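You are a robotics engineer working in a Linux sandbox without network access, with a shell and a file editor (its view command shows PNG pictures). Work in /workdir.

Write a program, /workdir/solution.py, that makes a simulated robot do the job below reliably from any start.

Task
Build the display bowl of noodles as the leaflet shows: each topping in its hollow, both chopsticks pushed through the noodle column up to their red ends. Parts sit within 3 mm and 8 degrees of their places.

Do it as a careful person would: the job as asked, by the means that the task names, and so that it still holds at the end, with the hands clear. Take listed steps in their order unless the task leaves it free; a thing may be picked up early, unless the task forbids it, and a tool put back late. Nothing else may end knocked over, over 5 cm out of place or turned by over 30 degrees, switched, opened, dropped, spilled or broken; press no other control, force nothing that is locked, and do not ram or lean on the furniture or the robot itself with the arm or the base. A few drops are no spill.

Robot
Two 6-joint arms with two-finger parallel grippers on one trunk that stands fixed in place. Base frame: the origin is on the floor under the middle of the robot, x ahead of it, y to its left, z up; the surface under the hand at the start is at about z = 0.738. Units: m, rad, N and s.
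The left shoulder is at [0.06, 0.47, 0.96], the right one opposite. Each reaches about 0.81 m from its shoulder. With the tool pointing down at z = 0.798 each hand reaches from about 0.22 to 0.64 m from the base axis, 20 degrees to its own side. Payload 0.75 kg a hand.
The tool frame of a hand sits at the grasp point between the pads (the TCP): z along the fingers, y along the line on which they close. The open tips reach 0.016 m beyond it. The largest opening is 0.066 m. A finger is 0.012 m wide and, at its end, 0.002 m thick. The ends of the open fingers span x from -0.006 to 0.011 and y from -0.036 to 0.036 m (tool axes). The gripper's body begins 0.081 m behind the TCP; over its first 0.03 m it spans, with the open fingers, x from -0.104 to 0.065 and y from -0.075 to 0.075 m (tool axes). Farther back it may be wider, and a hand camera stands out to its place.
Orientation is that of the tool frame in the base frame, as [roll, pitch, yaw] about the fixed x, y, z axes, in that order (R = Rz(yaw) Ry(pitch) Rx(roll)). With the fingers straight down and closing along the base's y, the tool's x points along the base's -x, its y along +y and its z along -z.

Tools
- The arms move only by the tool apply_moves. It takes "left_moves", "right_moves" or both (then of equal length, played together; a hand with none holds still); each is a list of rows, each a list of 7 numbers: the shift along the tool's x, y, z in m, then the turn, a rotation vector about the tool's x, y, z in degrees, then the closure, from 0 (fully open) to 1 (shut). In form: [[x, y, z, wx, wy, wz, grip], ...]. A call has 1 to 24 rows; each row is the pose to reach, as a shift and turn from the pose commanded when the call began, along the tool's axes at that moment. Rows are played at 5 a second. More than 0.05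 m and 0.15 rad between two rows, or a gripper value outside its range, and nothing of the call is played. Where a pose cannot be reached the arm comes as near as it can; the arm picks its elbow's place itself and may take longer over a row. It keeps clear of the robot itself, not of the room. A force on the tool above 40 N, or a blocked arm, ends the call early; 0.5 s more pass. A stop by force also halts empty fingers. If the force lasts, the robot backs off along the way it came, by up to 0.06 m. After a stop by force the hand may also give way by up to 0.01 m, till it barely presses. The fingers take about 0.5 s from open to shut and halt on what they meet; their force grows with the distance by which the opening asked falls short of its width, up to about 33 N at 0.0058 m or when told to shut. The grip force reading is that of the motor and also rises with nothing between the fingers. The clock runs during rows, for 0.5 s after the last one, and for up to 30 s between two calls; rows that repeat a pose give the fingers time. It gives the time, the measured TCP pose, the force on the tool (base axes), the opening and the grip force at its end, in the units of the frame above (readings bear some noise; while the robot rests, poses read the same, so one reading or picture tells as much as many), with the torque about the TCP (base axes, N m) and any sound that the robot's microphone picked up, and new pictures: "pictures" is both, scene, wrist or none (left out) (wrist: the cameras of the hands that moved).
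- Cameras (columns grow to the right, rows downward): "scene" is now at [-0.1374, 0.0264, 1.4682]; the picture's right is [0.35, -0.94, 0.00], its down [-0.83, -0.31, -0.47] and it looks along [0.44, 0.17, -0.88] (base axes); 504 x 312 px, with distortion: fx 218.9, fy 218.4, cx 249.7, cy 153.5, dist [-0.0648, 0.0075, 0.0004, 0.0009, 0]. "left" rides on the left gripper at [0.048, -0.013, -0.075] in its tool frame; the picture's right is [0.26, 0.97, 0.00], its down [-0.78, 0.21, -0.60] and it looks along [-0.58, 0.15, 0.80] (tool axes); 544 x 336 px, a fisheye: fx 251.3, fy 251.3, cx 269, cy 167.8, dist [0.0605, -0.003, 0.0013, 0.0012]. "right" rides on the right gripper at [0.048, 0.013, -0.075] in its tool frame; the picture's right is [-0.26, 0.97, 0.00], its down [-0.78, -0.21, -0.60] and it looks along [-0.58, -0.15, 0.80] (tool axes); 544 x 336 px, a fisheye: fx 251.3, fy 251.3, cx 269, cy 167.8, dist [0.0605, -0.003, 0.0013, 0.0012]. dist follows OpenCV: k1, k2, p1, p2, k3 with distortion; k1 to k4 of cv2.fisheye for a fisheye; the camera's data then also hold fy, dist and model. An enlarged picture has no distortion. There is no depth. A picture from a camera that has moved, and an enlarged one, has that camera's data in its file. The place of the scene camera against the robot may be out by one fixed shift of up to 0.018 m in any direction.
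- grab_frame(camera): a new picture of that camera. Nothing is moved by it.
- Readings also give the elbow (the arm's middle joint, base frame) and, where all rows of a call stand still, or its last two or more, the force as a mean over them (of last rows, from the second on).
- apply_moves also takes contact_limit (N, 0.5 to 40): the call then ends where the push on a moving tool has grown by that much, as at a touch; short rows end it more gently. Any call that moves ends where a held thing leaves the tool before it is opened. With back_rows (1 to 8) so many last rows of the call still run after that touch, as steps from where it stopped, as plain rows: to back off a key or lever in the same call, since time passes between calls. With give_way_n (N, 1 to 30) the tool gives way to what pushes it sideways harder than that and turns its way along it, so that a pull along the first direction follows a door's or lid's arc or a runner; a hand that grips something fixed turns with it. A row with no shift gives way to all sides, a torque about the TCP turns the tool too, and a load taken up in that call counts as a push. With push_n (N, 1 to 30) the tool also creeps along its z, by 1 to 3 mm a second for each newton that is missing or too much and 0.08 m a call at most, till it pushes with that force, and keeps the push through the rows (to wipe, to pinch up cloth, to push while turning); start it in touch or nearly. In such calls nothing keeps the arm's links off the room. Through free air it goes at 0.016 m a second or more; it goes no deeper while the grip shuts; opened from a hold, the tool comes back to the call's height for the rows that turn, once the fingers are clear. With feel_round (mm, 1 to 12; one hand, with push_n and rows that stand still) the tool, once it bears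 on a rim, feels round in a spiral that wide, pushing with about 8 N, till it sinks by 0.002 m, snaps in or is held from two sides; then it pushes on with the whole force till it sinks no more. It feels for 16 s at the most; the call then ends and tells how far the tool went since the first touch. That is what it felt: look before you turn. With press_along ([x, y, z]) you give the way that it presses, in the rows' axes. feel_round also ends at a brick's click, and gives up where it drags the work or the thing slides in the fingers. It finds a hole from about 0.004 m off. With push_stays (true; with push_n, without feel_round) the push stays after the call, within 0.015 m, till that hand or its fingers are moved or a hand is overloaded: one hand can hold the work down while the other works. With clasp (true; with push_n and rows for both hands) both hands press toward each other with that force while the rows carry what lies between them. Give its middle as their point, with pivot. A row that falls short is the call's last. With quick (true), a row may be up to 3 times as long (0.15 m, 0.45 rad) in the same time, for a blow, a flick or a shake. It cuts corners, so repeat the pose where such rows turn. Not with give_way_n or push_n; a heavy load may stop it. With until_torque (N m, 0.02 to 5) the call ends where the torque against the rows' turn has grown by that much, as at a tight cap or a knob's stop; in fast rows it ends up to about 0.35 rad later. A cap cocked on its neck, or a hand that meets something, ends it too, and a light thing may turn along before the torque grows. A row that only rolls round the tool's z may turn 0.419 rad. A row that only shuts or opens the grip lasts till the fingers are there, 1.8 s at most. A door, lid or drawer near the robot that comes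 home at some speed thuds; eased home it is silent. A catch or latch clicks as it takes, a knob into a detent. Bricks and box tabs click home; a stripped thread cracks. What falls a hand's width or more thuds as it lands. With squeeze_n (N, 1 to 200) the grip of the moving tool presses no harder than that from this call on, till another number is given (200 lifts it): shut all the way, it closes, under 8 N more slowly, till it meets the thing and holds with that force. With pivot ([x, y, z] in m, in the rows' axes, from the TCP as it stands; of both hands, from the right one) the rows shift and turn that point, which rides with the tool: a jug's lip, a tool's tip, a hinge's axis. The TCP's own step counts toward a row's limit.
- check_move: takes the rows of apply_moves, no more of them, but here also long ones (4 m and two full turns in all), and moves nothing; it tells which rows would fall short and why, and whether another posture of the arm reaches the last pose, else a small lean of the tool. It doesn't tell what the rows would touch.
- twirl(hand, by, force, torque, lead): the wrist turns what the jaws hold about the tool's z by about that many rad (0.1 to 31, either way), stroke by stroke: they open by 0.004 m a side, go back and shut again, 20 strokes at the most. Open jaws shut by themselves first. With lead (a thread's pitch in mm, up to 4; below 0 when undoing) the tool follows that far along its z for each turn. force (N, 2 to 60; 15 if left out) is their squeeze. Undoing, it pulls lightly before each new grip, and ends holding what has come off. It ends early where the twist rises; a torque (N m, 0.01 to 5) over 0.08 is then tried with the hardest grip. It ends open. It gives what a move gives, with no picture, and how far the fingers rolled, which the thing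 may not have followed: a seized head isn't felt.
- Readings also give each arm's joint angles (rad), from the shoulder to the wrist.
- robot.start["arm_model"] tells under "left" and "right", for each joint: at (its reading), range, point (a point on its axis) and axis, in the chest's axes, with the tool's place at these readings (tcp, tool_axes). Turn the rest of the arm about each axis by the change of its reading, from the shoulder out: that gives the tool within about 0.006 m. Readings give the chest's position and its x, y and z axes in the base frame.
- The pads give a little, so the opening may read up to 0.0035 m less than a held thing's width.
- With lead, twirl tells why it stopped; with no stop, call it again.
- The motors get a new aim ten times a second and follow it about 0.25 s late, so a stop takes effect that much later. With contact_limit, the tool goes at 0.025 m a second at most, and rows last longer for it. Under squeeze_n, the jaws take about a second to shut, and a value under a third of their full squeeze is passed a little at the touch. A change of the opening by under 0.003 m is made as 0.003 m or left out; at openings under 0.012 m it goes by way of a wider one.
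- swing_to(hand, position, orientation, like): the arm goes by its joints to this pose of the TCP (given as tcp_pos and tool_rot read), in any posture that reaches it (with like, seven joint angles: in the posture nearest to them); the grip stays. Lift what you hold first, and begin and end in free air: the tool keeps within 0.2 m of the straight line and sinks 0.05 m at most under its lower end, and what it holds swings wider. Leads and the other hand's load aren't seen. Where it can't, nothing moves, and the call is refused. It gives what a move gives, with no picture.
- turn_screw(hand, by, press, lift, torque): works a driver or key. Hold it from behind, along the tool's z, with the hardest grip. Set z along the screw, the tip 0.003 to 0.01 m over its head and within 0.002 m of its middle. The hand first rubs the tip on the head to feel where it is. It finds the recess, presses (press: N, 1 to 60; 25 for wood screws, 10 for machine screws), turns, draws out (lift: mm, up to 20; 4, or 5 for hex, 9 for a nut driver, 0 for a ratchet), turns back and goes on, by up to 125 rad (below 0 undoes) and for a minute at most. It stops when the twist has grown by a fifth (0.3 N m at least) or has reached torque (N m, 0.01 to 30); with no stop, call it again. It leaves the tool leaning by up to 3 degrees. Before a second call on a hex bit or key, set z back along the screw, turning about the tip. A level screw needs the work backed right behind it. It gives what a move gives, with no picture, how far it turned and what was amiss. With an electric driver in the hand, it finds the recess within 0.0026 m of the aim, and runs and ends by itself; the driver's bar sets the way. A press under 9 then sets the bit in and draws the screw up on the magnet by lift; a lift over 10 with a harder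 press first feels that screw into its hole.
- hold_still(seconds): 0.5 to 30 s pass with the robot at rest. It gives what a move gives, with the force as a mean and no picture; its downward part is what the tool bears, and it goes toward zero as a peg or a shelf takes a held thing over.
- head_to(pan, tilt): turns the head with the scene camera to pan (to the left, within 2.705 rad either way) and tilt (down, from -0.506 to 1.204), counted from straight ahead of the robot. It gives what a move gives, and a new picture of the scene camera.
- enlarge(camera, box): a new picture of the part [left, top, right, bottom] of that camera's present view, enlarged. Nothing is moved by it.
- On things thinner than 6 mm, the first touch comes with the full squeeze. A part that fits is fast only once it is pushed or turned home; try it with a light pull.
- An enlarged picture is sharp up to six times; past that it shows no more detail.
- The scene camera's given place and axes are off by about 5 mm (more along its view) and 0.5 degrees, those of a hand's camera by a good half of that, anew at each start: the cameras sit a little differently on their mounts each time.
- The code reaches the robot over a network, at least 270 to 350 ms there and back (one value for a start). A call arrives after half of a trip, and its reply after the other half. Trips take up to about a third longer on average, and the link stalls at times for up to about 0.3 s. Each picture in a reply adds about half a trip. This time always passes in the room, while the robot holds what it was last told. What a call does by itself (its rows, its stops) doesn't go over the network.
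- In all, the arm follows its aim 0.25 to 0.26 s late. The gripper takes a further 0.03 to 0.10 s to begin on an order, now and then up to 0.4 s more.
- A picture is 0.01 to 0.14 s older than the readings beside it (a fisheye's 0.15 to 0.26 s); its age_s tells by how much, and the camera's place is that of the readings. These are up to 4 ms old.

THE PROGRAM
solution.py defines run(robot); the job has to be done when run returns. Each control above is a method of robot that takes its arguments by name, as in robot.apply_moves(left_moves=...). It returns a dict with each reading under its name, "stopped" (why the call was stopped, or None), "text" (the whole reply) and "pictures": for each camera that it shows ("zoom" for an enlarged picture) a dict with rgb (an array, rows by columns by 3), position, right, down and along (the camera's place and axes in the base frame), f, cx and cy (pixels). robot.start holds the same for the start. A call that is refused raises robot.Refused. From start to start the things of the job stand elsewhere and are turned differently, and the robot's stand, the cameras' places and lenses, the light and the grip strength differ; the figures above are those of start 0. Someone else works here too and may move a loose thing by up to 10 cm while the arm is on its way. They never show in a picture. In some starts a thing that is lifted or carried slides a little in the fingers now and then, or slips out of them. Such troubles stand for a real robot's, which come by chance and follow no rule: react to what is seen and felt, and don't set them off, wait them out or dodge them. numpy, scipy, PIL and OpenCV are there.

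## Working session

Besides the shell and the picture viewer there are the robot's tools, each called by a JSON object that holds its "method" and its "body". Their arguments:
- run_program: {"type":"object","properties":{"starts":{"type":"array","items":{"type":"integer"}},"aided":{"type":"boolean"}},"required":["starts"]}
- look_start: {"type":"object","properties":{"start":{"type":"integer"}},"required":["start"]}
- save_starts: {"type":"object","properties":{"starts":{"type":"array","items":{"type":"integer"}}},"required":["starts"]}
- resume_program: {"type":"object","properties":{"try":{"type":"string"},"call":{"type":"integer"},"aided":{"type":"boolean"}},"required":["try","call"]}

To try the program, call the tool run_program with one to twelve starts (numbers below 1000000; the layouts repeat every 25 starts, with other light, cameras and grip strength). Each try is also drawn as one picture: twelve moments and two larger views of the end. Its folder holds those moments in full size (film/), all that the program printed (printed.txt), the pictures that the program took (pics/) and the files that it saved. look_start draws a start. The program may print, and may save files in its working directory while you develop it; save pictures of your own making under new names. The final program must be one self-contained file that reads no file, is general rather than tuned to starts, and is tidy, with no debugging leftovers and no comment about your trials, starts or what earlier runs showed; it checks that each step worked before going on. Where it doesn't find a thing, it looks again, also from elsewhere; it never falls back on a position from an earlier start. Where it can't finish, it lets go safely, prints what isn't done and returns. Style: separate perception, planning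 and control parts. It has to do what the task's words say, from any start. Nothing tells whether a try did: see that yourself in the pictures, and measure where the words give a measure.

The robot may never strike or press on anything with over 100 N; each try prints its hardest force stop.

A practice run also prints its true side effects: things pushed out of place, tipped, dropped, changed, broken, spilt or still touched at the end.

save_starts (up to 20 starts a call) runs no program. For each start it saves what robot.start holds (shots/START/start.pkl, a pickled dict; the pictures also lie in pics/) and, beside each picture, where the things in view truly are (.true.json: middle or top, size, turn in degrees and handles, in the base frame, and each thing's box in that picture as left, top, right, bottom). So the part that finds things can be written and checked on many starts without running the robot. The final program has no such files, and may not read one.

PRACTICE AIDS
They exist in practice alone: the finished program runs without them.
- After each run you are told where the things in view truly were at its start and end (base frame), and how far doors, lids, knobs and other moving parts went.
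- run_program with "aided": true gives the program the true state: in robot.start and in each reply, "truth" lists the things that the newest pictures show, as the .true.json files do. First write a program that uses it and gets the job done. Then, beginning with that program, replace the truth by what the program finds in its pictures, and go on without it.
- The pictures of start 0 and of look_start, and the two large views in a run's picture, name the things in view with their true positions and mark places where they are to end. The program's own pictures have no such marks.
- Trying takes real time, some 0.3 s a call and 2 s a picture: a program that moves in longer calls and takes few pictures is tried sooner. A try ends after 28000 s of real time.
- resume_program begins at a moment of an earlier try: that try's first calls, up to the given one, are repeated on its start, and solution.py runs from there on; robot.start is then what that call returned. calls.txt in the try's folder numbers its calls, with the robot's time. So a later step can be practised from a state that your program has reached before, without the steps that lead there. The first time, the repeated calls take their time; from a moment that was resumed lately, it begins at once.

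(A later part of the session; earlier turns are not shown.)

```bash
cd /workdir && cat src/36_table.py src/38_eyes.py
```

```text
# ======================================================================================
# Perception: the table and what lies on it
# ======================================================================================

def disc(radius):
    return cv2.getStructuringElement(cv2.MORPH_ELLIPSE, (2 * radius + 1, 2 * radius + 1))


def regions(mask, least):
    """The connected parts of a mask that have at least so many pixels."""
    _, labels, stats, _ = cv2.connectedComponentsWithStats(mask.astype(np.uint8), connectivity=4)
    return [labels == label for label in np.flatnonzero(stats[1:, cv2.CC_STAT_AREA] >= least) + 1]


def tone_of(colours):
    """Colours as red against green, green against blue, and lightness, all on a log scale."""
    red, green, blue = np.moveaxis(np.log(colours + 10), -1, 0)
    return np.stack([red - green, green - blue, (red + green) / 2], -1)


class TableMap:
    """A view laid flat on the table, a millimetre to the pixel, and where it shows bare table."""
    CORNER = np.array([0.16, -0.72])
    SIZE = (700, 1440)

    def __init__(self, view, height, surely_table, solids=()):
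        self.view, self.height = view, height
        self.points = self.place(np.stack(np.meshgrid(*map(np.arange, self.SIZE)), -1))
        coarse = self.points[::4, ::4]
        pixels = view.project(self.points)
        self.picture = view.colours(pixels, 0.6, True)
        self.valid = (view.framed(pixels) & (self.picture.max(-1) > 2)
                      & (cv2.resize(view.blocked(coarse, 4 * MM).astype(np.float32), self.SIZE) == 0))
        light = np.log(cv2.GaussianBlur(self.picture, (0, 0), 1.0) + 20)
        slope = np.sqrt(sum((cv2.Sobel(light, -1, *way) ** 2).sum(-1) for way in ((1, 0), (0, 1)))) / 8
        tint = light - light.mean(-1, keepdims=True)
        sample = self.valid & (inside_by(surely_table, self.points) > 0) & ~self.shadow(solids, 5)
        if sample.sum() < 3000:
            raise Trouble('the table is not in view')
        plain = self.valid & (slope < 0.012 + 3 * np.median(slope[sample]))
        plain &= light[..., 1] > np.median(light[sample & plain, 1]) - 0.45
        plain &= length(tint - np.median(tint[sample & plain], 0)) < 0.07
        plain = cv2.morphologyEx(plain.astype(np.uint8), cv2.MORPH_OPEN, disc(3))
        self.bare = np.any([np.zeros_like(sample)] + [each for each in regions(plain, 2000)
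                                                      if (each & sample).sum() > 1000], 0)
        weight = self.bare[::4, ::4, None].astype(np.float32)
        total = cv2.GaussianBlur(np.dstack([self.picture[::4, ::4] * weight, weight]), (0, 0), 14)
        total += 1e-4 * total.mean((0, 1)) + 1e-12
        self.ground = cv2.resize(total[..., :3] / total[..., 3:], self.SIZE)
        self.tone = tone_of(np.median(self.picture[self.bare], 0)) * [1, 1, 0]

    def place(self, cells):
        flat = self.CORNER + np.asarray(cells) * MM
        return np.concatenate([flat, np.full(flat.shape[:-1] + (1,), self.height)], -1)

    def cells(self, points):
        """The cells at which the view shows points that lie above the table."""
        eye = self.view.eye
        flat = eye + (points - eye) * ((self.height - eye[2]) / np.minimum(points[..., 2] - eye[2], -MM))[..., None]
        return np.clip(np.round((flat[..., :2] - self.CORNER) / MM), -4000, 4000).astype(np.int32)

    def shadow(self, solids, margin=0):
        """Where the view shows solids."""
        mask = np.zeros(self.valid.shape, np.uint8)
        for solid, pose in solids:
            outline = cv2.convexHull(self.cells(moved(pose, solid.corners)))
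            cv2.fillConvexPoly(mask, outline, 1)
            if margin:
                cv2.polylines(mask, [outline], True, 1, 2 * margin)
        return mask > 0

    def shows_gone(self, thing):
        """Whether bare table shows where a thing is thought to be."""
        shadow = self.shadow(thing.solids)
        return self.bare[shadow].sum() > 0.3 * shadow.sum()

    def outline(self, mask):
        """The convex outline of a mask, on the table."""
        corners = cv2.approxPolyDP(cv2.convexHull(cv2.findNonZero(mask.astype(np.uint8))), 2.0, True)
        return self.place(corners[:, 0])[:, :2]


TONES = {
    FISH: (0.09, 0.0, 0.1), BAMBOO: (0.28, 0.58, 0.08), EGG: (0.1, 0.28, 0.1), PORK: (0.15, 0.15, -0.06),
    CORN: (0.27, 1.4, 0.04), ONION: (-0.33, 0.65, -0.28), MUSHROOM: (0.17, 0.14, -0.52), BUTTER: (0.06, 0.3, 0.26),
    SEAWEED: (0.0, 0.26, -1.1), COLUMN: (0.16, 0.72, 0.05), CHOPSTICK: (1.1, 0.35, -0.5),
    RACK: (0.17, 0.27, 0.07), REST: (0.23, 0.32, 0.05)}
FLAT_AXES = np.eye(3)[:2]
ON_TABLE = np.array([10 * MM, 10 * MM, 1 * MM, 0.3 * DEG, 0.3 * DEG, 20 * DEG])


def lying_poses(kind, height, step):
    """The poses in which a kind may stand, at the table's origin, with its rim moved by a step."""
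    count = max(2, round(2 * np.pi / kind.looks * kind.radius / step))
    return [flat_pose(0, 0, height + kind.rest, k * 2 * np.pi / kind.looks / count) for k in range(count)]


class Finder:
    """Finds things on the table: by their colour and outline first, and then by their edges."""

    def __init__(self, chart, scene, from_near):
        self.chart, self.scene = chart, scene
        self.mistaken = [] if from_near else scene.mistaken
        board = [thing for thing in scene.loose if thing.kind is LEAFLET]
        self.shown = chart.valid & ~chart.shadow(scene.solids(scene.loose), 1)
        self.behind = chart.shadow([each for thing in board for each in thing.solids], 3)
        self.behind |= inside_by(scene.top, chart.points) < -40 * MM * from_near
        self.colours = np.maximum(chart.picture / chart.ground, 0)
        tone = tone_of(150 * self.colours) - tone_of(np.full(3, 150))
        shade = (length(tone[..., :2]) < 0.06) & (tone[..., 2] > -0.7) & (tone[..., 2] < 0.03)
        self.filled = cv2.morphologyEx((~chart.bare & ~shade).astype(np.uint8), cv2.MORPH_CLOSE, disc(2)) > 0
        self.filled &= self.shown
        for thing in scene.loose:
            if thing not in board:
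                self.account_for(thing)

    def account_for(self, thing):
        """Masks a known thing, but not the places in a holder where a missing part may be."""
        shadow = self.chart.shadow(thing.solids, 1)
        held, slots = HOLDERS.get(thing.kind, (None, []))
        if held and self.scene.missing(held) > 0:
            shadow &= ~self.chart.shadow([each for slot in slots for each in Thing(held, thing.pose @ slot).solids], 3)
        self.shown &= ~shadow
        self.filled &= self.shown

    def cells(self, points, shifts):
        cells = self.chart.cells(points + shifts[:, None])
        return np.clip(cells, 0, np.array(self.chart.SIZE) - 1) @ [1, self.chart.SIZE[0]]

    def look_at(self, kind, pose, shifts):
        """The mean tone of a kind at many shifts, and the shares of it that are filled and shown."""
        cells = self.cells(moved(pose, kind.shape.filling), shifts)
        shown = self.shown.ravel()[cells]
        count = np.maximum(shown.sum(1), 1)
        mean = np.einsum('sn,snk->sk', shown.astype(np.float32), self.colours.reshape(-1, 3)[cells]) / count[:, None]
        tone = tone_of(150 * mean) - tone_of(np.full(3, 150)) + self.scene.tone
        return tone, self.filled.ravel()[cells].sum(1) / count, shown.mean(1)

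    def likeness(self, kind, pose, shifts):
        """How well a kind's colour and outline suit the picture at many shifts."""
        tone, filled, shown = self.look_at(kind, pose, shifts)
        wanted = np.array(TONES[kind])
        off = (tone - wanted) / (np.array([0.1, 0.11, 0.22]) + np.array([0.2, 0.35, 0.1]) * length(wanted))
        around = moved(pose, kind.shape.middle + at_height(ring(kind.shape.radius + 7 * MM), 0))
        crowded = self.filled.ravel()[self.cells(around, shifts)].mean(1) * (kind in TOPPINGS)
        return np.exp(-0.5 * (off ** 2).sum(1)) * filled ** 3 * np.clip(2.5 * shown - 0.9, 0, 1) * (1 - 0.9 * crowded)

    def candidates(self, kind, count):
        """The best fits, with their scores, near the spots that look most like a kind."""
        stride = int(np.clip(np.ptp(kind.outline, axis=0).min() / 6, 3, 8))
        chosen = (self.filled & ~self.behind)[::stride, ::stride]
        spots = self.chart.points[::stride, ::stride][chosen]
        if not len(spots):
            return []
        eye = self.chart.view.eye
        poses = lying_poses(kind, self.scene.table, 9 * MM + kind.radius / 20)
        middles = [moved(pose, kind.shape.filling.mean(0) * [1, 1, 0.6]) for pose in poses]
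        shifts = [eye + (spots - eye) * (eye[2] - at[2]) / (eye[2] - self.scene.table) - at for at in middles]
        scores = np.array([self.likeness(kind, *each) for each in zip(poses, shifts)])
        found = []
        while len(found) < count and scores.max() > 0.1:
            best, spot = np.unravel_index(scores.argmax(), scores.shape)
            near = length(spots - spots[spot]) < np.clip(1.2 * kind.radius, 20 * MM, 40 * MM)
            likely = np.flatnonzero(scores[:, near].max(1) > 0.45 * scores[best, spot])
            starts = [shifted(poses[k], np.average(shifts[k][near], 0, scores[k, near] ** 8)) for k in likely]
            found.append(self.refined(kind, starts))
            covered = self.chart.shadow(found[-1][1].solids, 6)[::stride, ::stride][chosen]
            scores[:, near | covered] = 0
        return found

    def hinted(self, kind):
        """Fits where a holder has to stand for what it holds, or the other way round."""
        poses = []
        for (holder, (held, slots)), thing in itertools.product(HOLDERS.items(), self.scene.loose):
            if (kind, thing.kind) in ((holder, held), (held, holder)):
                poses += [thing.pose @ (slot if kind is held else inverse(slot)) for slot in slots]
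        return [self.refined(kind, [pose]) for pose in poses]

    def refined(self, kind, starts):
        view, shape = self.chart.view, kind.shape
        hidden = self.scene.screen(Thing(kind, starts[0]), 30 * MM)
        if kind not in TOPPINGS:
            turns = [flat_pose(0, 0, 0, k * (3.3 * MM / kind.radius + 0.017)) for k in (-1, 0, 1)]
            starts = [start @ pose_of(shape.middle) @ each @ pose_of(-shape.middle) for start in starts for each in turns]
        shifts = shift_grid(6 * MM + 0.25 * min(shape.radius, 50 * MM), 1.5 * MM, FLAT_AXES)
        fit = search_edges([view], shape, starts, shifts, 1.2 * MM, ON_TABLE, hidden, 2 if kind in TOPPINGS else 3)
        own = [(solid, fit.pose) for solid in shape.solids]
        around = self.chart.shadow(own, 7) & ~self.chart.shadow(own, 3) & self.shown
        clear = 1 - self.filled[around].sum() / (around.sum() + 1) * (kind in TOPPINGS)
        score = fit.support * self.likeness(kind, fit.pose, np.zeros((1, 3)))[0] ** 0.2 * (0.6 + 0.4 * clear)
        thing = Thing(kind, fit.pose)
        return score * all(length(each.middle - thing.middle) > 10 * MM for each in self.mistaken if each.kind is kind), thing

    def find(self):
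        """Adds the missing things to the scene: the tall and the large first, and the surest first."""
        holders, standing = (RACK, REST), (COLUMN, SEAWEED, CHOPSTICK)
        for kinds, least in ((standing, 0.5), (holders, 0.45), (TOPPINGS, 0.55), (KINDS, 0.45), (KINDS + holders, 0.36)):
            found = [each for kind in kinds if self.scene.missing(kind) > 0
                     for each in self.candidates(kind, self.scene.missing(kind) + 4)]
            found += [(1.3 * score, thing) for kind in kinds if self.scene.missing(kind) > 0
                      for score, thing in self.hinted(kind)]
            for score, thing in sorted(found, key=lambda pair: -pair[0]):
                shadow = self.chart.shadow(thing.solids)
                if score > least and self.scene.missing(thing.kind) > 0 and self.filled[shadow].mean() > 0.3:
                    self.scene.loose.append(thing)
                    self.account_for(thing)


def update_scene(scene, chart, from_near=False):
    """Strikes the things that a chart shows to be gone, adds those that it shows, and notes what stays unseen."""
    scene.loose = [thing for thing in scene.loose if thing.kind is LEAFLET or not chart.shows_gone(thing)]
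    Finder(chart, scene, from_near).find()
    columns, rows = np.clip(chart.cells(scene.unseen), 0, np.array(chart.SIZE) - 1).T
    unseen = cv2.dilate(chart.bare.astype(np.uint8), disc(3))[rows, columns] == 0
    unseen &= np.min([thing.distance(scene.unseen) for thing in scene.loose], 0) > 12 * MM
    scene.unseen = scene.unseen[unseen & (length(scene.unseen[:, :2] - scene.bowl[:2, 3]) > BOWL_RADIUS - 15 * MM)]




# ======================================================================================
# Perception: taking pictures with the head and with the hands
# ======================================================================================

def box_around(whole, points, aspect, least):
    """The box of a given aspect, within a view, that shows points."""
    pixels = whole.project(points)
    low, high = pixels.min(0), pixels.max(0)
    width = min(max(high[0] - low[0], (high[1] - low[1]) * aspect, least), whole.size[0], whole.size[1] * aspect)
    size = np.array([width, width / aspect]).astype(int)
    corner = np.clip((low + high - size) / 2, 0, whole.size - size).astype(int)
    return [*corner.tolist(), *(corner + size).tolist()]


def bounds(shape, pose, margin):
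    return moved(pose, box_corners(shape.corners.min(0) - margin, shape.corners.max(0) + margin))


def across_sight(view, point):
    """Two axes across the line of sight to a point."""
    first = unit(np.cross(point - view.eye, view.pose[:3, 1]))
    return np.array([first, unit(np.cross(point - view.eye, first))])


def fingertips(opening, signs=(1, -1)):
    return Shape([finger(sign, opening, FINGER_SECTIONS[:2]) for sign in signs])


def fit_fingertips(view, opening):
    """Where a view in the tool frame shows the fingertips; the support is that of the worse one."""
    def root(pose):
        return lambda _, points: moved(inverse(pose), points)[:, 2] < -11 * MM

    starts = [pose_of(unit(PAD - view.eye) * deeper * MM) for deeper in range(-14, 15, 2)]
    shifts = shift_grid(10 * MM, 0.7 * MM, across_sight(view, PAD))
    start = max(starts, key=lambda pose: edge_scores(view, fingertips(opening), pose, shifts, 0.6 * MM, root(pose)).max())
    leeway = np.r_[np.full(3, 3 * MM), np.full(3, 0.3 * DEG)]
    pose = search_edges([view], fingertips(opening), [start], shifts, 0.6 * MM, leeway, root(start)).pose
    return Fit(pose, min(agreement(view, fingertips(opening, [sign]), pose, root(pose)) for sign in (1, -1)))


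def find_seated(views, seat, home, hidden):
    """The fit of a part within the play of its seat."""
    rocking = seat.rocking
    tilts = shift_grid(rocking, rocking / 3, FLAT_AXES) if rocking > 1 * DEG else np.zeros((1, 3))
    starts = [home @ pose_of(rotation=turn(tilt)) for tilt in tilts]
    leeway = np.r_[np.full(3, 0.5 * MM), rocking / 2, rocking / 2, 2 * DEG]
    return search_edges(views, seat.kind.shape, starts, shift_grid(1 * MM, 0.5 * MM, FLAT_AXES), 0.5 * MM, leeway, hidden)


def shows_seated(view, scene, seat):
    """Whether a view shows a part where it was seated."""
    thing = Thing(seat.kind, scene.bowl @ scene.seated[seat])
    others = replace(scene, seated={each: pose for each, pose in scene.seated.items() if each is not seat})
    return find_seated([view], seat, thing.pose, others.screen(thing)).support > 0.45


def find_column(view, scene, things=()):
    """The pose of the column, which leans in its socket when it is pushed."""
    def fit(tilts):
        leeway = np.r_[np.full(3, 0.5 * MM), np.full(3, 1 * DEG)]
        return search_edges([view], COLUMN.shape, [home @ leaning(COLUMN, tilt) for tilt in tilts],
                            shift_grid(0.5 * MM, 0.5 * MM, FLAT_AXES), 0.6 * MM, leeway, hidden)

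    home = scene.bowl @ SOCKET.home
    others = [thing for thing in scene.in_bowl() + list(things) if thing.kind is not COLUMN]
    solids = [(BOWL_SOLIDS[0], scene.bowl)] + [each for thing in others for each in thing.solids]
    hidden = in_the_way(solids, home[:3, 3], COLUMN.height)
    tilts = shift_grid(6 * DEG, 0.5 * DEG, FLAT_AXES)
    sideways = np.abs(tilts[:, 0]) > 2.2 * DEG
    best = fit(tilts[~sideways]).unless(fit(tilts[sideways]))
    if best.support < 0.4:
        raise Trouble('the noodle column does not stand in its socket')
    return best.pose


def find_threaded(view, scene, home):
    """The fit of a chopstick that lies in the column with its red end drooping, at its home or short of it."""
    hole, fits = pose_of((-18 * MM, 0, 0)), []
    leeway = np.r_[3 * MM, 0.5 * MM, 0.5 * MM, 1 * DEG, 0.2 * DEG, 1 * DEG]
    hidden = scene.screen(Thing(CHOPSTICK, home), 60 * MM)
    for yaw in np.arange(-3, 3.1, 0.75) * DEG:
        start = home @ hole @ pose_of(rotation=turn([0, 1.6 * DEG, yaw])) @ inverse(hole)
        shifts = np.outer(np.arange(-2, 50, 0.5) * MM, start[:3, 0])
        fits.append(search_edges([view], CHOPSTICK.shape, [start], shifts, 0.6 * MM, leeway, hidden))
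    return max(fits, key=lambda fit: fit.support)


def find_askew(views, thing, hidden):
    """The fit of a thing that may lie tilted and a little off, from two views or more."""
    shape, middle = thing.kind.shape, pose_of(thing.kind.shape.middle)
    step = min(3 * MM / shape.radius, 8 * DEG)
    starts = [thing.pose @ middle @ pose_of(rotation=turn(tilt)) @ inverse(middle) for tilt in shift_grid(2 * step, step, FLAT_AXES)]
    leeway = np.r_[np.full(3, 5 * MM), np.full(3, 5 * DEG)]
    return search_edges(views, shape, starts, shift_grid(7 * MM, 1 * MM, np.eye(3)), 0.8 * MM, leeway, hidden, pivot=middle)


class Head:
    """Looks over the table with the head camera, which stays where it is first turned."""
    ASPECT = 126 / 78
    BOWL_LEEWAY = np.r_[50 * MM, 50 * MM, 0.5 * MM, 0.1 * DEG, 0.1 * DEG, 10 * DEG]

    def __init__(self, robot):
        self.robot, self.lens = robot, robot.start['pictures']['scene']
        self.pose = None
        self.noodles = None

    def whole(self):
        return View(self.robot.grab_frame(camera='scene')['pictures']['scene'], self.pose)

    def enlarged(self, box):
        return self.robot.enlarge(camera='scene', box=box)['pictures']['zoom']

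    def look(self, points, solids=()):
        """An enlarged view of points, past the solids of a hand."""
        box = box_around(View(self.lens, self.pose), points, self.ASPECT, 60)
        blockers = [Hull(moved(inverse(self.pose) @ pose, solid.corners)) for solid, pose in solids]
        return View(self.enlarged(box), self.pose, blockers)

    def first_look(self):
        """Finds the empty bowl, levels the camera by it and maps its surface; gives the scene."""
        for pan, tilt in ((0.0, 0.85), (0.0, 0.95), (0.2, 0.8), (-0.2, 0.8)):
            self.robot.head_to(pan=pan, tilt=tilt)
            self.robot.hold_still(seconds=0.5)
            whole = self.whole()
            rough = spot_empty_bowl(whole, 0.81).pose
            halves = [rough[:3, 3] + at_height(rectangle(0.16, 0.26) + [x, 0], 0) for x in (-0.05, 0.05)]
            views = [View(self.enlarged(box_around(whole, half, self.ASPECT, 60)), whole.pose) for half in halves]
            fit = fit_empty_bowl(views, rough)
            if fit.support > 0.3:
                break
        else:
            raise Trouble('the bowl is not to be seen')
        self.noodles = Noodles(views, fit.pose)
        bowl = flat_pose(*fit.pose[:3, 3], yaw_of(fit.pose))
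        self.pose = bowl @ inverse(fit.pose) @ whole.pose
        return Scene(bowl[2, 3] - SURFACE_HEIGHT, bowl)

    def table_view(self, whole, table):
        """A sharp view of all the table within the arms' reach."""
        tiles = []
        for near, far, side, high in ((0.17, 0.46, 0.66, 0.02), (0.42, 0.78, 0.62, 0.13)):
            pixels = whole.project(box_corners((near, -side, table), (far, side, table + high)))
            low, high = np.maximum(pixels.min(0), 0), np.minimum(pixels.max(0), whole.size)
            height = max(78, high[1] - low[1] - 10)
            width = height * self.ASPECT
            top = np.clip((low[1] + high[1] - height) / 2, 0, whole.size[1] - height)
            for left in np.linspace(low[0], high[0] - width, int(np.ceil((high[0] - low[0] - 8) / (width - 8)))):
                tiles.append(self.enlarged([int(left), int(top), int(left + width), int(top + height)]))
        return mosaic(whole, tiles)

    def track_bowl(self, view, scene, guess, reach, things=()):
        """Notes where a view shows the bowl, past some things; tells whether it does."""
        fit = self.noodles.locate(view, guess, self.BOWL_LEEWAY, reach, replace(scene, bowl=guess).cover(view, things))
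        if fit.support >= 25:
            scene.move_bowl(fit.pose)
        return fit.support >= 25

    def find_bowl(self, scene, whole=None):
        """Finds the bowl again, by its rim and then by its noodles."""
        whole = whole or self.whole()
        for reach in (0.0, 0.16):
            near = scene.bowl
            if reach:
                near = search_edges([whole], RIM, [near], shift_grid(reach, 4 * MM, FLAT_AXES), 3 * MM, self.BOWL_LEEWAY).pose
            view = self.look(moved(near, at_height(ring(BOWL_RADIUS + 15 * MM), 0)))
            if (self.track_bowl(view, scene, near, 8 * MM)
                    or self.track_bowl(view, scene, self.noodles.spot(view, near, 50 * MM).pose, 8 * MM)):
                return view
        raise Trouble('the bowl is not to be seen')

    def survey(self, scene):
        """Brings the scene up to date with all that the head can see."""
        whole = self.whole()
        if scene.top is not None:
            self.find_bowl(scene, whole)
        chart = TableMap(self.table_view(whole, scene.table), scene.table, rectangle(0.3, 0.7) + [0.47, scene.bowl[1, 3]])
        if scene.top is None:
            scene.top, scene.tone = chart.outline(chart.bare), chart.tone
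            poses = [flat_pose(0.78, scene.bowl[1, 3], scene.table, yaw * DEG) for yaw in range(-20, 21, 4)]
            leeway = np.r_[20 * MM, 20 * MM, 1 * MM, 0.1 * DEG, 0.1 * DEG, 6 * DEG]
            board = search_edges([whole], LEAFLET.shape, poses, shift_grid(0.24, 8 * MM, FLAT_AXES), 5 * MM, leeway)
            scene.loose.append(Thing(LEAFLET, board.pose))
        spots = chart.points[::10, ::10].reshape(-1, 3)
        in_reach = np.min([length((spots - SHOULDER[side])[:, :2]) for side in SIDES], 0) < 0.75
        scene.unseen = spots[in_reach & (inside_by(scene.top, spots) > -30 * MM)]
        update_scene(scene, chart)


class HandEye:
    """Looks at things with a hand's camera."""

    def __init__(self, robot, arm):
        self.robot, self.arm = robot, arm
        self.lens = robot.start['pictures'][arm.side]

    def look(self, points, least=70):
        """An enlarged view of points."""
        model = self.arm.model
        pose = model.camera(self.arm.joints)
        picture = self.robot.enlarge(camera=self.arm.side, box=box_around(View(self.lens, pose), points, 1.0, least))
        back = inverse(model.mount)
        blockers = [Hull(moved(back, hull.corners)) for hull in fingers(self.arm.opening)]
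        return View(picture['pictures']['zoom'], pose, blockers)

    def find_fingers(self):
        """Corrects the camera's place on the hand by where it shows the fingertips."""
        model, opening = self.arm.model, self.arm.opening
        view = self.look(bounds(fingertips(opening), self.arm.tool, 9 * MM))
        view.pose, view.blockers = model.mount, []
        fit = fit_fingertips(view, opening)
        if fit.support > 0.65:
            model.mount = inverse(fit.pose) @ model.mount
        return fit.support > 0.65

    def sighting(self, view, seen, known, error):
        return Sighting(self.arm.side, self.arm.joints, inverse(view.pose) @ seen, known, np.array(error))

    def find_bowl(self, view, noodles, scene, reach, held=(), level=False):
        """The bowl's pose by its noodles, or None; once the arm is known, so are the bowl's height and level."""
        leeway = np.r_[np.full(3, reach), np.full(3, 1 * DEG + 1.5 * reach)]
        if level:
            leeway[2:5] = 0.8 * MM, 0.3 * DEG, 0.3 * DEG
        fit = noodles.locate(view, scene.bowl, leeway, reach, scene.cover(view, held))
        return fit if fit.support >= 14 else None

    def find_standing(self, view, thing, scene, reach):
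        """The fit of a thing that stands within a reach of where it is thought to be."""
        kind, shape = thing.kind, thing.kind.shape
        hidden = scene.screen(thing, reach)
        leeway = np.r_[reach, reach, 4 * MM, 0.7 * DEG, 0.7 * DEG, 15 * DEG]
        step = 2.5 * MM / kind.radius
        turns = [thing.pose @ pose_of(shape.middle) @ flat_pose(0, 0, 0, k * step) @ pose_of(-shape.middle) for k in (-1, 0, 1)]
        starts = [shifted(pose, unit(thing.middle - view.eye) * deeper) for pose in turns for deeper in (-6 * MM, 0, 6 * MM)]
        across = across_sight(view, thing.middle)
        fit = search_edges([view], shape, starts, shift_grid(reach, 1 * MM, across), 0.8 * MM, leeway, hidden)
        if kind in TOPPINGS:
            yaws = np.arange(0, 2 * np.pi / kind.looks, 1.2 * MM / kind.radius)
            turned = search_edges([view], shape, [fit.pose @ flat_pose(0, 0, 0, yaw) for yaw in yaws],
                                  shift_grid(1.5 * MM, 0.5 * MM, across), 0.4 * MM, leeway, hidden)
            fit = max(fit, turned, key=lambda each: each.support)
        return fit

    def find_held(self, views, kind, pose, reach, hidden=None):
        """The fit of a part between the fingers, where it can shift along the pads and swivel."""
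        def fit(swivels, reach):
            starts = [pad @ pose_of(rotation=about(1, angle)) @ inverse(pad) @ pose for angle in swivels]
            leeway = np.r_[reach, 1 * MM, reach, 1 * DEG, 2 * DEG, 2 * DEG]
            shifts = shift_grid(reach, 0.7 * MM, pad[:3, [0, 2]].T)
            return search_edges(views, kind.shape, starts, shifts, 0.6 * MM, leeway, hidden, pivot=inverse(pose) @ pad)

        pad, step = self.arm.tool @ pose_of(PAD), min(2 * MM / kind.shape.radius, 4 * DEG)
        best = fit([0], reach).unless(fit(np.arange(-4, 5) * step, reach + 2 * MM))
        return best if best.support > 0.65 else best.unless(fit(np.arange(-24 * DEG, 25 * DEG, step), 12 * MM))
```

```bash
cd /workdir && cat src/40_room.py src/42_transfers.py src/44_strokes.py src/46_entries.py
```

```text
# ======================================================================================
# Planning: room to move in
# ======================================================================================

class Relief:
    """The heights of solids on a square grid, with each solid widened by a margin."""

    def __init__(self, solids, floor, middle, half, step, margin):
        self.corner, self.step = np.asarray(middle)[:2] - half, step
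        run = np.arange(int(2 * half / step) + 1) * step
        self.heights = np.full((len(run), len(run)), float(floor))
        for solid, pose in solids:
            corners = moved(pose, solid.corners)
            low = np.clip((corners.min(0)[:2] - margin - self.corner) / step, 0, len(run)).astype(int)
            high = np.clip((corners.max(0)[:2] + margin - self.corner) / step + 2, 0, len(run)).astype(int)
            if (high <= low).any():
                continue
            planes = solid.planes @ inverse(pose)
            x, y = self.corner[0] + run[low[0]:high[0], None, None], self.corner[1] + run[low[1]:high[1], None]
            room = margin * length(planes[:, :2]) - planes[:, 3] - x * planes[:, 0] - y * planes[:, 1]
            up = planes[:, 2] > -1e-6
            top = (room[..., up] / np.maximum(planes[up, 2], 1e-6)).min(-1)
            bottom = (room[..., ~up] / planes[~up, 2]).max(-1)
            window = self.heights[low[0]:high[0], low[1]:high[1]]
            np.maximum(window, np.where(top > bottom, np.minimum(top, corners[:, 2].max()), floor), out=window)

    def over(self, points):
        """How high the solids stand over points."""
        cells = np.clip((points[..., :2] - self.corner) / self.step + 0.5, 0, len(self.heights) - 1).astype(int)
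        return self.heights[cells[..., 0], cells[..., 1]] - points[..., 2]

    def lift(self, poses, points):
        """How far points that ride with each of many poses have to rise to clear the solids."""
        return self.over(points @ np.swapaxes(poses[..., :3, :3], -1, -2) + poses[..., None, :3, 3]).max(-1)


def table_relief(scene, margin, bowl=True):
    return Relief(scene.solids(bowl=bowl), scene.table, (0.4, 0.0), 0.9, 4 * MM, margin)


@lru_cache(maxsize=None)
def fingertip_points(opening_in_mm):
    return skin(fingers(opening_in_mm * MM)[::2], 3.5 * MM)


@lru_cache(maxsize=None)
def hand_points(side, opening_in_mm):
    return skin(fingers(opening_in_mm * MM)[1::2] + hand_body(side), 18 * MM)


def travel_path(model, start, goal, relief, points, gap):
    """Joint angles that take the points up, over all that is in the way, and down to a goal."""
    end = model.joints(goal)
    share = np.linspace(0, 1, 60)
    path = start + (end - start) * share[:, None]
    tools = model.tool(path)
    direct = tools[0, 2, 3] + (tools[-1, 2, 3] - tools[0, 2, 3]) * share
    lifts = np.maximum(relief.lift(tools, points) + gap, body_lift(model.side, forward(model.side, path), 20 * MM))
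    heights = np.maximum(tools[:, 2, 3] + lifts, direct)
    heights = np.minimum(np.maximum.accumulate(heights), np.maximum.accumulate(heights[::-1])[::-1])
    run = np.r_[0, np.cumsum(length(np.diff(tools[:, :2, 3], axis=0)))]
    heights = (heights - 0.8 * np.maximum(np.abs(run[:, None] - run) - 30 * MM, 0)).max(1)
    heights = np.r_[np.linspace(direct[0], heights[0], 10), heights, np.linspace(heights[-1], direct[-1], 10)]
    tools = np.concatenate([tools[[0] * 10], tools, tools[[-1] * 10]])
    tools[:, 2, 3] = heights
    return np.clip(np.unwrap(model.joints(tools), axis=0), np.minimum(JOINT_LOW, start), np.maximum(JOINT_HIGH, start))


def viewpoints(model, relief, target, gap):
    """Tool poses from which a hand's camera looks down at a target, the handiest first."""
    toward = target - SHOULDER[model.side]
    azimuth = np.arctan2(toward[1], toward[0])
    tools = []
    for aside, lean, roll, far in itertools.product((-0.9, 0, 0.9), (-0.45, -0.2, 0.05, 0.3, 0.55), np.arange(-2.7, 2.8, 0.45),
                                                    (0.19, 0.24, 0.3, 0.37, 0.45)):
        tool = tool_pose((0, 0, 0), azimuth + aside, lean, roll)
        camera = tool @ model.mount
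        if camera[2, 2] < -0.5:
            tools.append((shifted(tool, target - far * camera[:3, 2] - camera[:3, 3]), 14 * far + 4 * camera[2, 2]))
    tools, costs = map(np.array, zip(*tools))
    costs += posture_costs(model, tools)
    points = np.vstack([hand_points(model.side, 66), fingertip_points(66)[::9]])
    costs[relief.lift(tools, points) > -gap] = np.inf
    sights = target + np.linspace(0.1, 1, 12)[:, None, None] * ((tools @ model.mount)[:, :3, 3] - target)
    costs += 4 * (relief.over(sights) > 0).any(0)
    order = np.argsort(costs)[:np.isfinite(costs).sum()]
    return tools[order], costs[order]


def second_viewpoint(model, relief, tool, target):
    """A tool pose near a given one from which the hand's camera sees a target from another side."""
    way = unit((tool @ model.mount)[:3, 3] - target)
    tools = np.array([pose_of(target, turn(22 * DEG * unit(np.cross(way, side)))) @ shifted(tool, way * back - target)
                      for side in at_height(ring(1, 12), 0) for back in (0, 20 * MM, 50 * MM)])
    eyes = (tools @ model.mount)[:, :3, 3] - target
    lifts = np.maximum(relief.lift(tools, np.vstack([hand_points(model.side, 50), fingertip_points(30)[::5]])), 0)
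    costs = np.minimum(posture_costs(model, tools), 50) + 300 * lifts + 10 * length(eyes) - 3 * unit(eyes)[:, 2]
    return shifted(tools, UP * lifts[:, None])[costs.argmin()]


def varied_viewpoints(model, relief, target, count):
    """Viewpoints that differ as much as they can in each joint."""
    tools, costs = viewpoints(model, relief, target, 55 * MM)
    joints = model.joints(tools) * [2, 2, 2, 2, 2, 0.7]
    chosen = [0] if len(tools) else []
    while 0 < len(chosen) < min(count, len(tools)):
        chosen.append(np.argmax(length(joints[:, None] - joints[chosen]).min(1) - 0.4 * costs))
    return tools[chosen]
# ======================================================================================
# Planning: which hand takes a part, and how
# ======================================================================================

PITCHES = np.arange(-50, 51, 10) * DEG


@dataclass
class Hold:
    """The tool's pose in a part's frame, the part's width between the fingers, and a cost."""
    tool: np.ndarray
    width: float
    cost: float = 0.0


@dataclass
class Transfer:
    """A part's way to a goal, which is in a seat or else on the table.

    The bank is how the part rolls over as the fingers shut on it.
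    """
    side: str
    thing: Thing
    hold: Hold
    bank: np.ndarray
    opening: float
    goal: np.ndarray
    seat: Seat
    cost: float

    @property
    def grasp(self):
        return self.thing.pose @ self.bank @ self.hold.tool


def banks_of(kind):
    """The ways, with their costs, in which a thin part can give way to fingers that come at it aslant."""
    angles = np.array([0, 6, -6, 12, -12] if kind.grips == ACROSS else [0])
    grip = pose_of(UP * kind.grip_at[1])
    return np.array([grip @ pose_of(rotation=about(0, angle * DEG)) @ inverse(grip) for angle in angles]), np.abs(angles) / 2


@lru_cache(maxsize=None)
def holds_of(kind):
    holds = []
    for direction, half_turn, pitch in itertools.product(kind.grips, (0, np.pi), PITCHES):
        across = heading(direction)
        spans = kind.outline @ across[:2] * MM
        point = np.array([kind.grip_at[0], 0, kind.grip_at[1] + 4 * MM * abs(np.sin(pitch)) * (kind in TOPPINGS)])
        point += across * ((spans.min() + spans.max()) / 2 - point @ across)
        rotation = about(2, direction + half_turn - np.pi / 2) @ about(1, np.pi + pitch)
        by_its_ends = kind in (EGG, BAMBOO) and direction == 0
        holds.append(Hold(pose_of(point, rotation) @ pose_of(-PAD), np.ptp(spans), 1.5 * by_its_ends))
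    return holds


def release_opening(width):
    return max(width + 4 * MM, 13 * MM)


def posture_costs(model, tools):
    """How awkward tool poses are for an arm; infinite where it cannot take them."""
    joints = model.joints(tools)
    slack = np.minimum(joints - JOINT_LOW, JOINT_HIGH - joints)
    room = body_room(model.side, forward(model.side, joints))
    camera_down = -(tools[..., :3, :3] @ unit(PAD - model.mount[:3, 3]))[..., 2]
    costs = (np.clip(1 - slack / [0.3, 0.15, 0.5, 0.3, 0.25, 0.2], 0, 1) ** 2).sum(-1) * 3
    costs += 4 * (1 + tools[..., 2, 2]) + 3 * np.clip(0.85 - camera_down, 0, 1) + 0.3 * joints[..., 3] ** 2
    costs += np.maximum(2 - room / (10 * MM), 0) ** 2
    return np.where((slack.min(-1) > 0.02) & (room > -8 * MM), costs, np.inf)


def free_spots(scene, side, thing):
    """Two spots on the table, handy for an arm and apart from each other, with room for a part."""
    spots = np.array(list(itertools.product(np.arange(0.27, 0.62, 0.015), np.arange(-0.6, 0.61, 0.015))))
    rooms = [inside_by(scene.top, spots)] + [each.distance(spots) for each in scene.loose if each is not thing]
    rooms += [length(spots - middle) - BOWL_RADIUS - 30 * MM for middle in [scene.bowl[:2, 3], *scene.bowl_way]]
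    room = np.min(rooms, 0) - thing.kind.radius
    costs = np.clip(60 * MM - room, 0, None) / (12 * MM) + length(spots - thing.pose[:2, 3]) / 0.25
    costs += ((length(spots - SHOULDER[side][:2]) - 0.39) / 0.08) ** 2 + np.where(room < 22 * MM, np.inf, 0)
    first = costs.argmin()
    second = (costs + 100 * (length(spots - spots[first]) < 0.1)).argmin()
    return [spots[index] for index in (first, second) if np.isfinite(costs[index])]


class Planner:
    """Weighs the ways of moving parts, in the scene as it is known when the planner is made."""
    FINGER_MARGINS = (6 * MM, 3.5 * MM, 1.5 * MM)
    TIGHTNESS = np.array([0.0, 0.7, 2.5, np.inf])
    SEAT_WEIGHT = 1.5
    DETOUR = 5.0
    MISHAP = 3.0

    def __init__(self, scene, models):
        self.scene, self.models = scene, models
        self._reliefs = {}

    def reliefs(self, thing, middle):
        key = (thing, *np.round(middle[:2], 3))
        if key not in self._reliefs:
            solids, floor = self.scene.solids([thing]), self.scene.table
            self._reliefs[key] = [Relief(solids, floor, middle, 0.26, 4 * MM, 9 * MM)] + [
                Relief(solids, floor, middle, 0.07, 1 * MM, margin) for margin in self.FINGER_MARGINS]
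        return self._reliefs[key]

    def costs(self, side, thing, poses, openings, approach):
        """The cost of each hold of a part at each of some poses that lie at one spot."""
        model = self.models[side]
        tools = np.asarray(poses)[:, None] @ np.array([hold.tool for hold in holds_of(thing.kind)])
        costs = np.maximum(posture_costs(model, tools), 0.5 * posture_costs(model, shifted(tools, approach)))
        for tool in self.scene.mishaps:
            alike = (tools[..., :3, :3] * tool[:3, :3]).sum((-1, -2)) > 1 + 2 * np.cos(15 * DEG)
            costs += self.MISHAP * (alike & (length(tools[..., :2, 3] - tool[:2, 3]) < 25 * MM))
        if np.isinf(costs).all():
            return costs
        coarse, *fine = self.reliefs(thing, (tools[..., :3, :3] @ PAD + tools[..., :3, 3]).mean((0, 1)))
        sizes = np.broadcast_to(np.round(np.asarray(openings) / MM).astype(int), costs.shape)
        for size in np.unique(sizes):
            chosen = (sizes == size) & np.isfinite(costs)
            _, first, back = np.unique(np.round(tools[chosen], 5) + 0.0, True, True, axis=0)
            distinct = tools[chosen][first]
            touching = sum(relief.lift(distinct, fingertip_points(size)) > -1.5 * MM for relief in fine)
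            low = np.clip(coarse.lift(distinct, hand_points(side, size)) / (12 * MM) + 1.4, 0, None)
            costs[chosen] += (self.TIGHTNESS[touching] + np.where(low < 1, low, np.inf))[back.ravel()]
        return costs

    def pick_costs(self, side, thing, poses):
        """The cost of each hold of a part at each of some poses, and how far to open for it."""
        holds = holds_of(thing.kind)
        wide, narrow = ([min(hold.width + more, FULL_OPENING) for hold in holds] for more in (16 * MM, 9 * MM))
        roomy, tight = (self.costs(side, thing, poses, each, UP * thing.kind.hover) for each in (wide, narrow))
        return np.minimum(roomy, tight + 1) + [hold.cost for hold in holds], np.where(roomy < tight + 1, wide, narrow)

    def seat_costs(self, side, thing, seat):
        """The poses in which a part fills a seat, and the cost of each hold at each of them."""
        home, holds = self.scene.host_of(seat) @ seat.home, holds_of(seat.kind)
        poses = [home @ flat_pose(0, 0, 0, k * 2 * np.pi / seat.kind.turns) for k in range(seat.kind.turns)]
        approach = home[:3, :3] @ seat.way * (seat.depth + 20 * MM)
        costs = self.costs(side, thing, poses, [release_opening(hold.width) for hold in holds], approach)
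        cameras = np.array([hold.tool for hold in holds]) @ self.models[side].mount
        in_sight = (unit(seat.lead - cameras[:, :3, 3]) * cameras[:, :3, 2]).sum(1) > np.cos(31 * DEG)
        if seat.kind is CHOPSTICK:
            in_sight &= cameras[:, :3, 2] @ -seat.way > 0.85
        return poses, self.SEAT_WEIGHT * np.where(in_sight, costs, np.inf)

    def transfers(self, thing, seats, sides=SIDES):
        """The ways of taking a part to one of some seats or, with none given, aside; the best first.

        Where no hold suits both ends, the part is put down on the way to be taken anew.
        """
        found, holds = [], holds_of(thing.kind)
        banks, bank_costs = banks_of(thing.kind)
        for side in sides:
            picks, openings = self.pick_costs(side, thing, thing.pose @ banks)
            picks += bank_costs[:, None]
            best, picks = picks.argmin(0), picks.min(0)
            if np.isinf(picks).all():
                continue
            ends = [(seat, *self.seat_costs(side, thing, seat)) for seat in seats]
            onward = np.min([costs.min(0) for _, _, costs in ends] or [np.zeros(len(holds))], 0)
            if not seats or (picks + onward).min() > picks.min() + onward.min() + self.DETOUR:
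                ends += [(None, *end) for end in self.stops(side, thing, onward)]
            for seat, poses, costs in ends:
                totals = picks + costs.min(0)
                found += [Transfer(side, thing, holds[k], banks[best[k]], openings[best[k], k], poses[costs[:, k].argmin()],
                                   seat, totals[k]) for k in np.flatnonzero(np.isfinite(totals))]
        return sorted(found, key=lambda transfer: transfer.cost)

    def ways_to(self, seat):
        """For each part that can fill a seat, its best way there."""
        return [way for thing in self.scene.loose if thing.kind is seat.kind for way in self.transfers(thing, [seat])[:1]]

    def best_transfer(self, seat):
        """The best way to fill a seat; a part that lies astray in the bowl is taken first."""
        return min(self.ways_to(seat), key=lambda way: (way.thing not in self.scene.strays(), way.cost), default=None)

    def stops(self, side, thing, onward):
        """Poses on the table, and the cost of each hold there with that of the best way onward."""
        for spot in free_spots(self.scene, side, thing) if thing.kind.stands_free else []:
            poses = [flat_pose(*spot, self.scene.table, k * np.pi / 8) for k in range(16)]
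            costs, _ = self.pick_costs(side, thing, poses)
            yield poses, costs + (costs + onward).min(1, keepdims=True) + self.DETOUR


def next_seat(scene, models):
    """The seat of the first unfinished step that would be hardest to fill last, or the lower hole of the column."""
    def hardship(seat):
        others = {each: each.home for each in seats if each is not seat}
        ways = Planner(replace(scene, seated={**scene.seated, **others}), models).ways_to(seat)
        return scene.missing(seat.kind) <= 0, len(scene.open_seats([seat.kind])) - len(ways), max([0] + [way.cost for way in ways])

    seats = next(filter(None, map(scene.open_seats, STEPS)))
    return seats[0] if len(seats) == 1 or seats[0].kind is CHOPSTICK else max(seats, key=hardship)
# ======================================================================================
# Planning: drawing the bowl by its rim to where both hands reach into it
# ======================================================================================

HANDY_SPOT = np.array([0.35, 0.03])
HANDY_YAW = -82 * DEG
RIM_GRIP = np.array([131 * MM, 0.0, 6 * MM])
RIM_WIDTH = 8 * MM
RIM_OPENING = 26 * MM
PIVOT_BEHIND = 26 * MM


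@dataclass
class Stroke:
    """The poses that the bowl passes while a hand holds it, and that hand's pose in the bowl's frame."""
    side: str
    tool: np.ndarray
    poses: np.ndarray


def in_bowls_way(scene, goal):
    """The free parts that lie in the bowl's way to a goal, or too near to it there."""
    way = np.linspace(scene.bowl[:2, 3], goal, 8)
    return [thing for thing in scene.loose if thing.kind.stands_free and thing not in scene.strays()
            and min(thing.distance(way).min() - 5 * MM, thing.distance(goal) - 40 * MM) < BOWL_RADIUS]


def bowl_goal(scene):
    """The spot nearest to the handiest one where the bowl stands safely and clear of the holders."""
    spots = HANDY_SPOT + shift_grid(0.2, 5 * MM, np.eye(2))
    room = np.min([inside_by(scene.top, spots) - 85 * MM] + [
        thing.distance(spots) - BOWL_RADIUS - 25 * MM for thing in scene.loose if not thing.kind.stands_free], 0)
    return spots[(length(spots - HANDY_SPOT) - 10 * np.minimum(room, 0)).argmin()]


def bowl_misses(poses, goal):
    """How far poses of the bowl are from a goal; under 1 is near enough."""
    yaws = np.arctan2(poses[..., 1, 0], poses[..., 0, 0])
    return np.hypot(length(poses[..., :2, 3] - goal) / (25 * MM), wrap(yaws - HANDY_YAW) / (22 * DEG))


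def stroke_poses(bowl, grips, turns, pulls):
    """The bowl's poses along strokes. Held at its rim, it follows like a cart on two wheels."""
    turned = turns[:, None] * np.linspace(0, 1, 9)
    toward = heading(yaw_of(bowl) + grips[:, None] + turned)
    rolled = np.cumsum(np.pad(toward[:, 1:] + toward[:, :-1], ((0, 0), (1, 0), (0, 0))), 1) / 16
    poses = np.tile(bowl, turned.shape + (1, 1))
    poses[..., :3, :3] = about(2, yaw_of(bowl) + turned)
    return shifted(poses, pulls[:, None, None] * rolled + PIVOT_BEHIND * (toward - toward[:, :1]))


def bowl_room(scene, spots):
    """How far the bowl at spots is from the table's edge and from touching anything."""
    rooms = [inside_by(scene.top, spots) - 60 * MM]
    for thing in scene.loose:
        height = (thing.corners[:, 2].max() - scene.table) / MM
        rooms.append(thing.distance(spots) - np.interp(height + 10, *BOWL_PROFILE.T[::-1]) * MM)
    return np.min(rooms, 0)


def next_stroke(scene, models, goal):
    """The stroke that brings the bowl nearest to a goal, or None where none brings it nearer."""
    grips, turns, pulls = np.array(list(itertools.product(
        np.arange(0, 360, 12) * DEG, np.arange(-100, 101, 10) * DEG, np.arange(-45, 166, 15) * MM))).T
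    poses = stroke_poses(scene.bowl, grips, turns, pulls)
    room = bowl_room(scene, poses[..., :2, 3])
    gains = bowl_misses(scene.bowl, goal) - bowl_misses(poses[:, -1], goal) + np.minimum(pulls, 0) / (60 * MM)
    useful = (gains > 0.5) & (room.min(1) >= np.minimum(room[:, 0], 15 * MM) - 1e-6)
    grips, poses, gains = grips[useful], poses[useful], gains[useful]
    around = np.tile(np.eye(4), (len(grips), 1, 1))
    around[:, :3, :3] = about(2, grips)
    relief, best, most = table_relief(scene, 10 * MM, bowl=False), None, -np.inf
    own = Relief([each for thing in scene.in_bowl() for each in thing.solids], scene.table, scene.bowl[:3, 3], 0.3, 2 * MM, 4 * MM)
    for side, half_turn, pitch in itertools.product(SIDES, (-0.5 * np.pi, 0.5 * np.pi), (0, -25 * DEG, 25 * DEG)):
        model = models[side]
        hold = pose_of(RIM_GRIP + UP * 3 * MM * abs(np.sin(pitch)), about(2, half_turn) @ about(1, np.pi + pitch))
        holds = around @ hold @ pose_of(-PAD)
        tools = poses[:, ::2] @ holds[:, None]
        smooth = np.abs(np.diff(model.joints(tools), axis=1)).max((1, 2), initial=0) < 1
        merits = np.where(smooth, gains - 0.5 * posture_costs(model, tools).max(1), -np.inf)
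        points = np.vstack([hand_points(side, round(RIM_OPENING / MM)), fingertip_points(round(RIM_OPENING / MM))])
        for index in np.argsort(-merits)[:200]:
            if merits[index] > most and max(relief.lift(tools[index], points).max(), own.lift(tools[index, 0], points)) < 0:
                best, most = Stroke(side, holds[index], poses[index]), merits[index]
    return best
# ======================================================================================
# Planning: the last millimetres into a hollow or a hole
# ======================================================================================

COLUMN_LEAN = 4 * DEG


def entry_poses(seat, outward, attempt):
    """Poses about a hollow's mouth that dip a part's low side in, draw it to the wall and set it upright."""
    kind = seat.kind
    low = outward[:2] * (-1) ** attempt
    low = np.sign(low) if len(kind.outline) <= 8 else unit(low)
    slope = np.clip(unit(low) * 1.2 / np.abs(kind.outline).max(0), -0.06, 0.06)
    stages = [(-1.2, 4.5, 1), (-1.2, 1.5, 1), (-1.2, -1, 1), (-1.2, -2.5, 1), (1.0, -2.5, 1), (2.5, -2.5, 1), (-0.5, -3, 1),
              (2.0, -3.5, 1), (1.5, -4.5, 0.5), (0.5, -6, 0), (0, -8, 0)]
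    return [pose_of(np.r_[low * ahead, height] * MM, turn(np.r_[-slope[1], slope[0], 0] * share)) for ahead, height, share in stages]


def is_threaded(seat, column, stick):
    """Whether a chopstick lies in a hole of the column."""
    pose = inverse(column @ seat.mouth) @ stick
    return pose[0, 3] < 0 and pose[0, 0] > 0.98 and length(pose[1:3, 3]) < 6 * MM


def probing_poses(seat, column, attempt):
    """A chopstick's poses just before and just inside its hole, about the column's home."""
    aside = (0, 1, -1)[attempt % 3] * np.array([0, -0.9, 1.2]) * MM + UP * 0.5 * MM
    if tilt_of(column) < 0.7 * DEG:
        hole = moved(seat.mouth, seat.lead)
        aside += moved(column, hole) - hole
    return [shifted(seat.at(depth * MM), aside) for depth in (-3, 4.5)]


def threading_poses(seat, depth, stalls):
    """A chopstick's poses for its next step, about the column's home.

    The least push leans the column against its socket, and the chopstick binds unless it
    follows the leaning hole. Where it has stalled, it is worked round on its way.
    """
    goal = min(depth + (5 if stalls else 12) * MM, seat.depth + (3 + stalls) * MM)
    hole, poses = pose_of(UP * seat.mouth[2, 3]), []
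    for share in np.arange(1, 13) / 12 if stalls else [1]:
        now = depth + (goal - depth) * share
        lean = COLUMN_LEAN * np.clip(now / (35 * MM), 0, 1)
        wiggle = 1.5 * DEG * np.sin(np.pi * share) * np.roll(heading(4 * np.pi * share), 1)
        poses.append(leaning(COLUMN, [0, -lean, 0]) @ hole @ pose_of(rotation=turn(wiggle)) @ inverse(hole) @ seat.at(now))
    return poses
```

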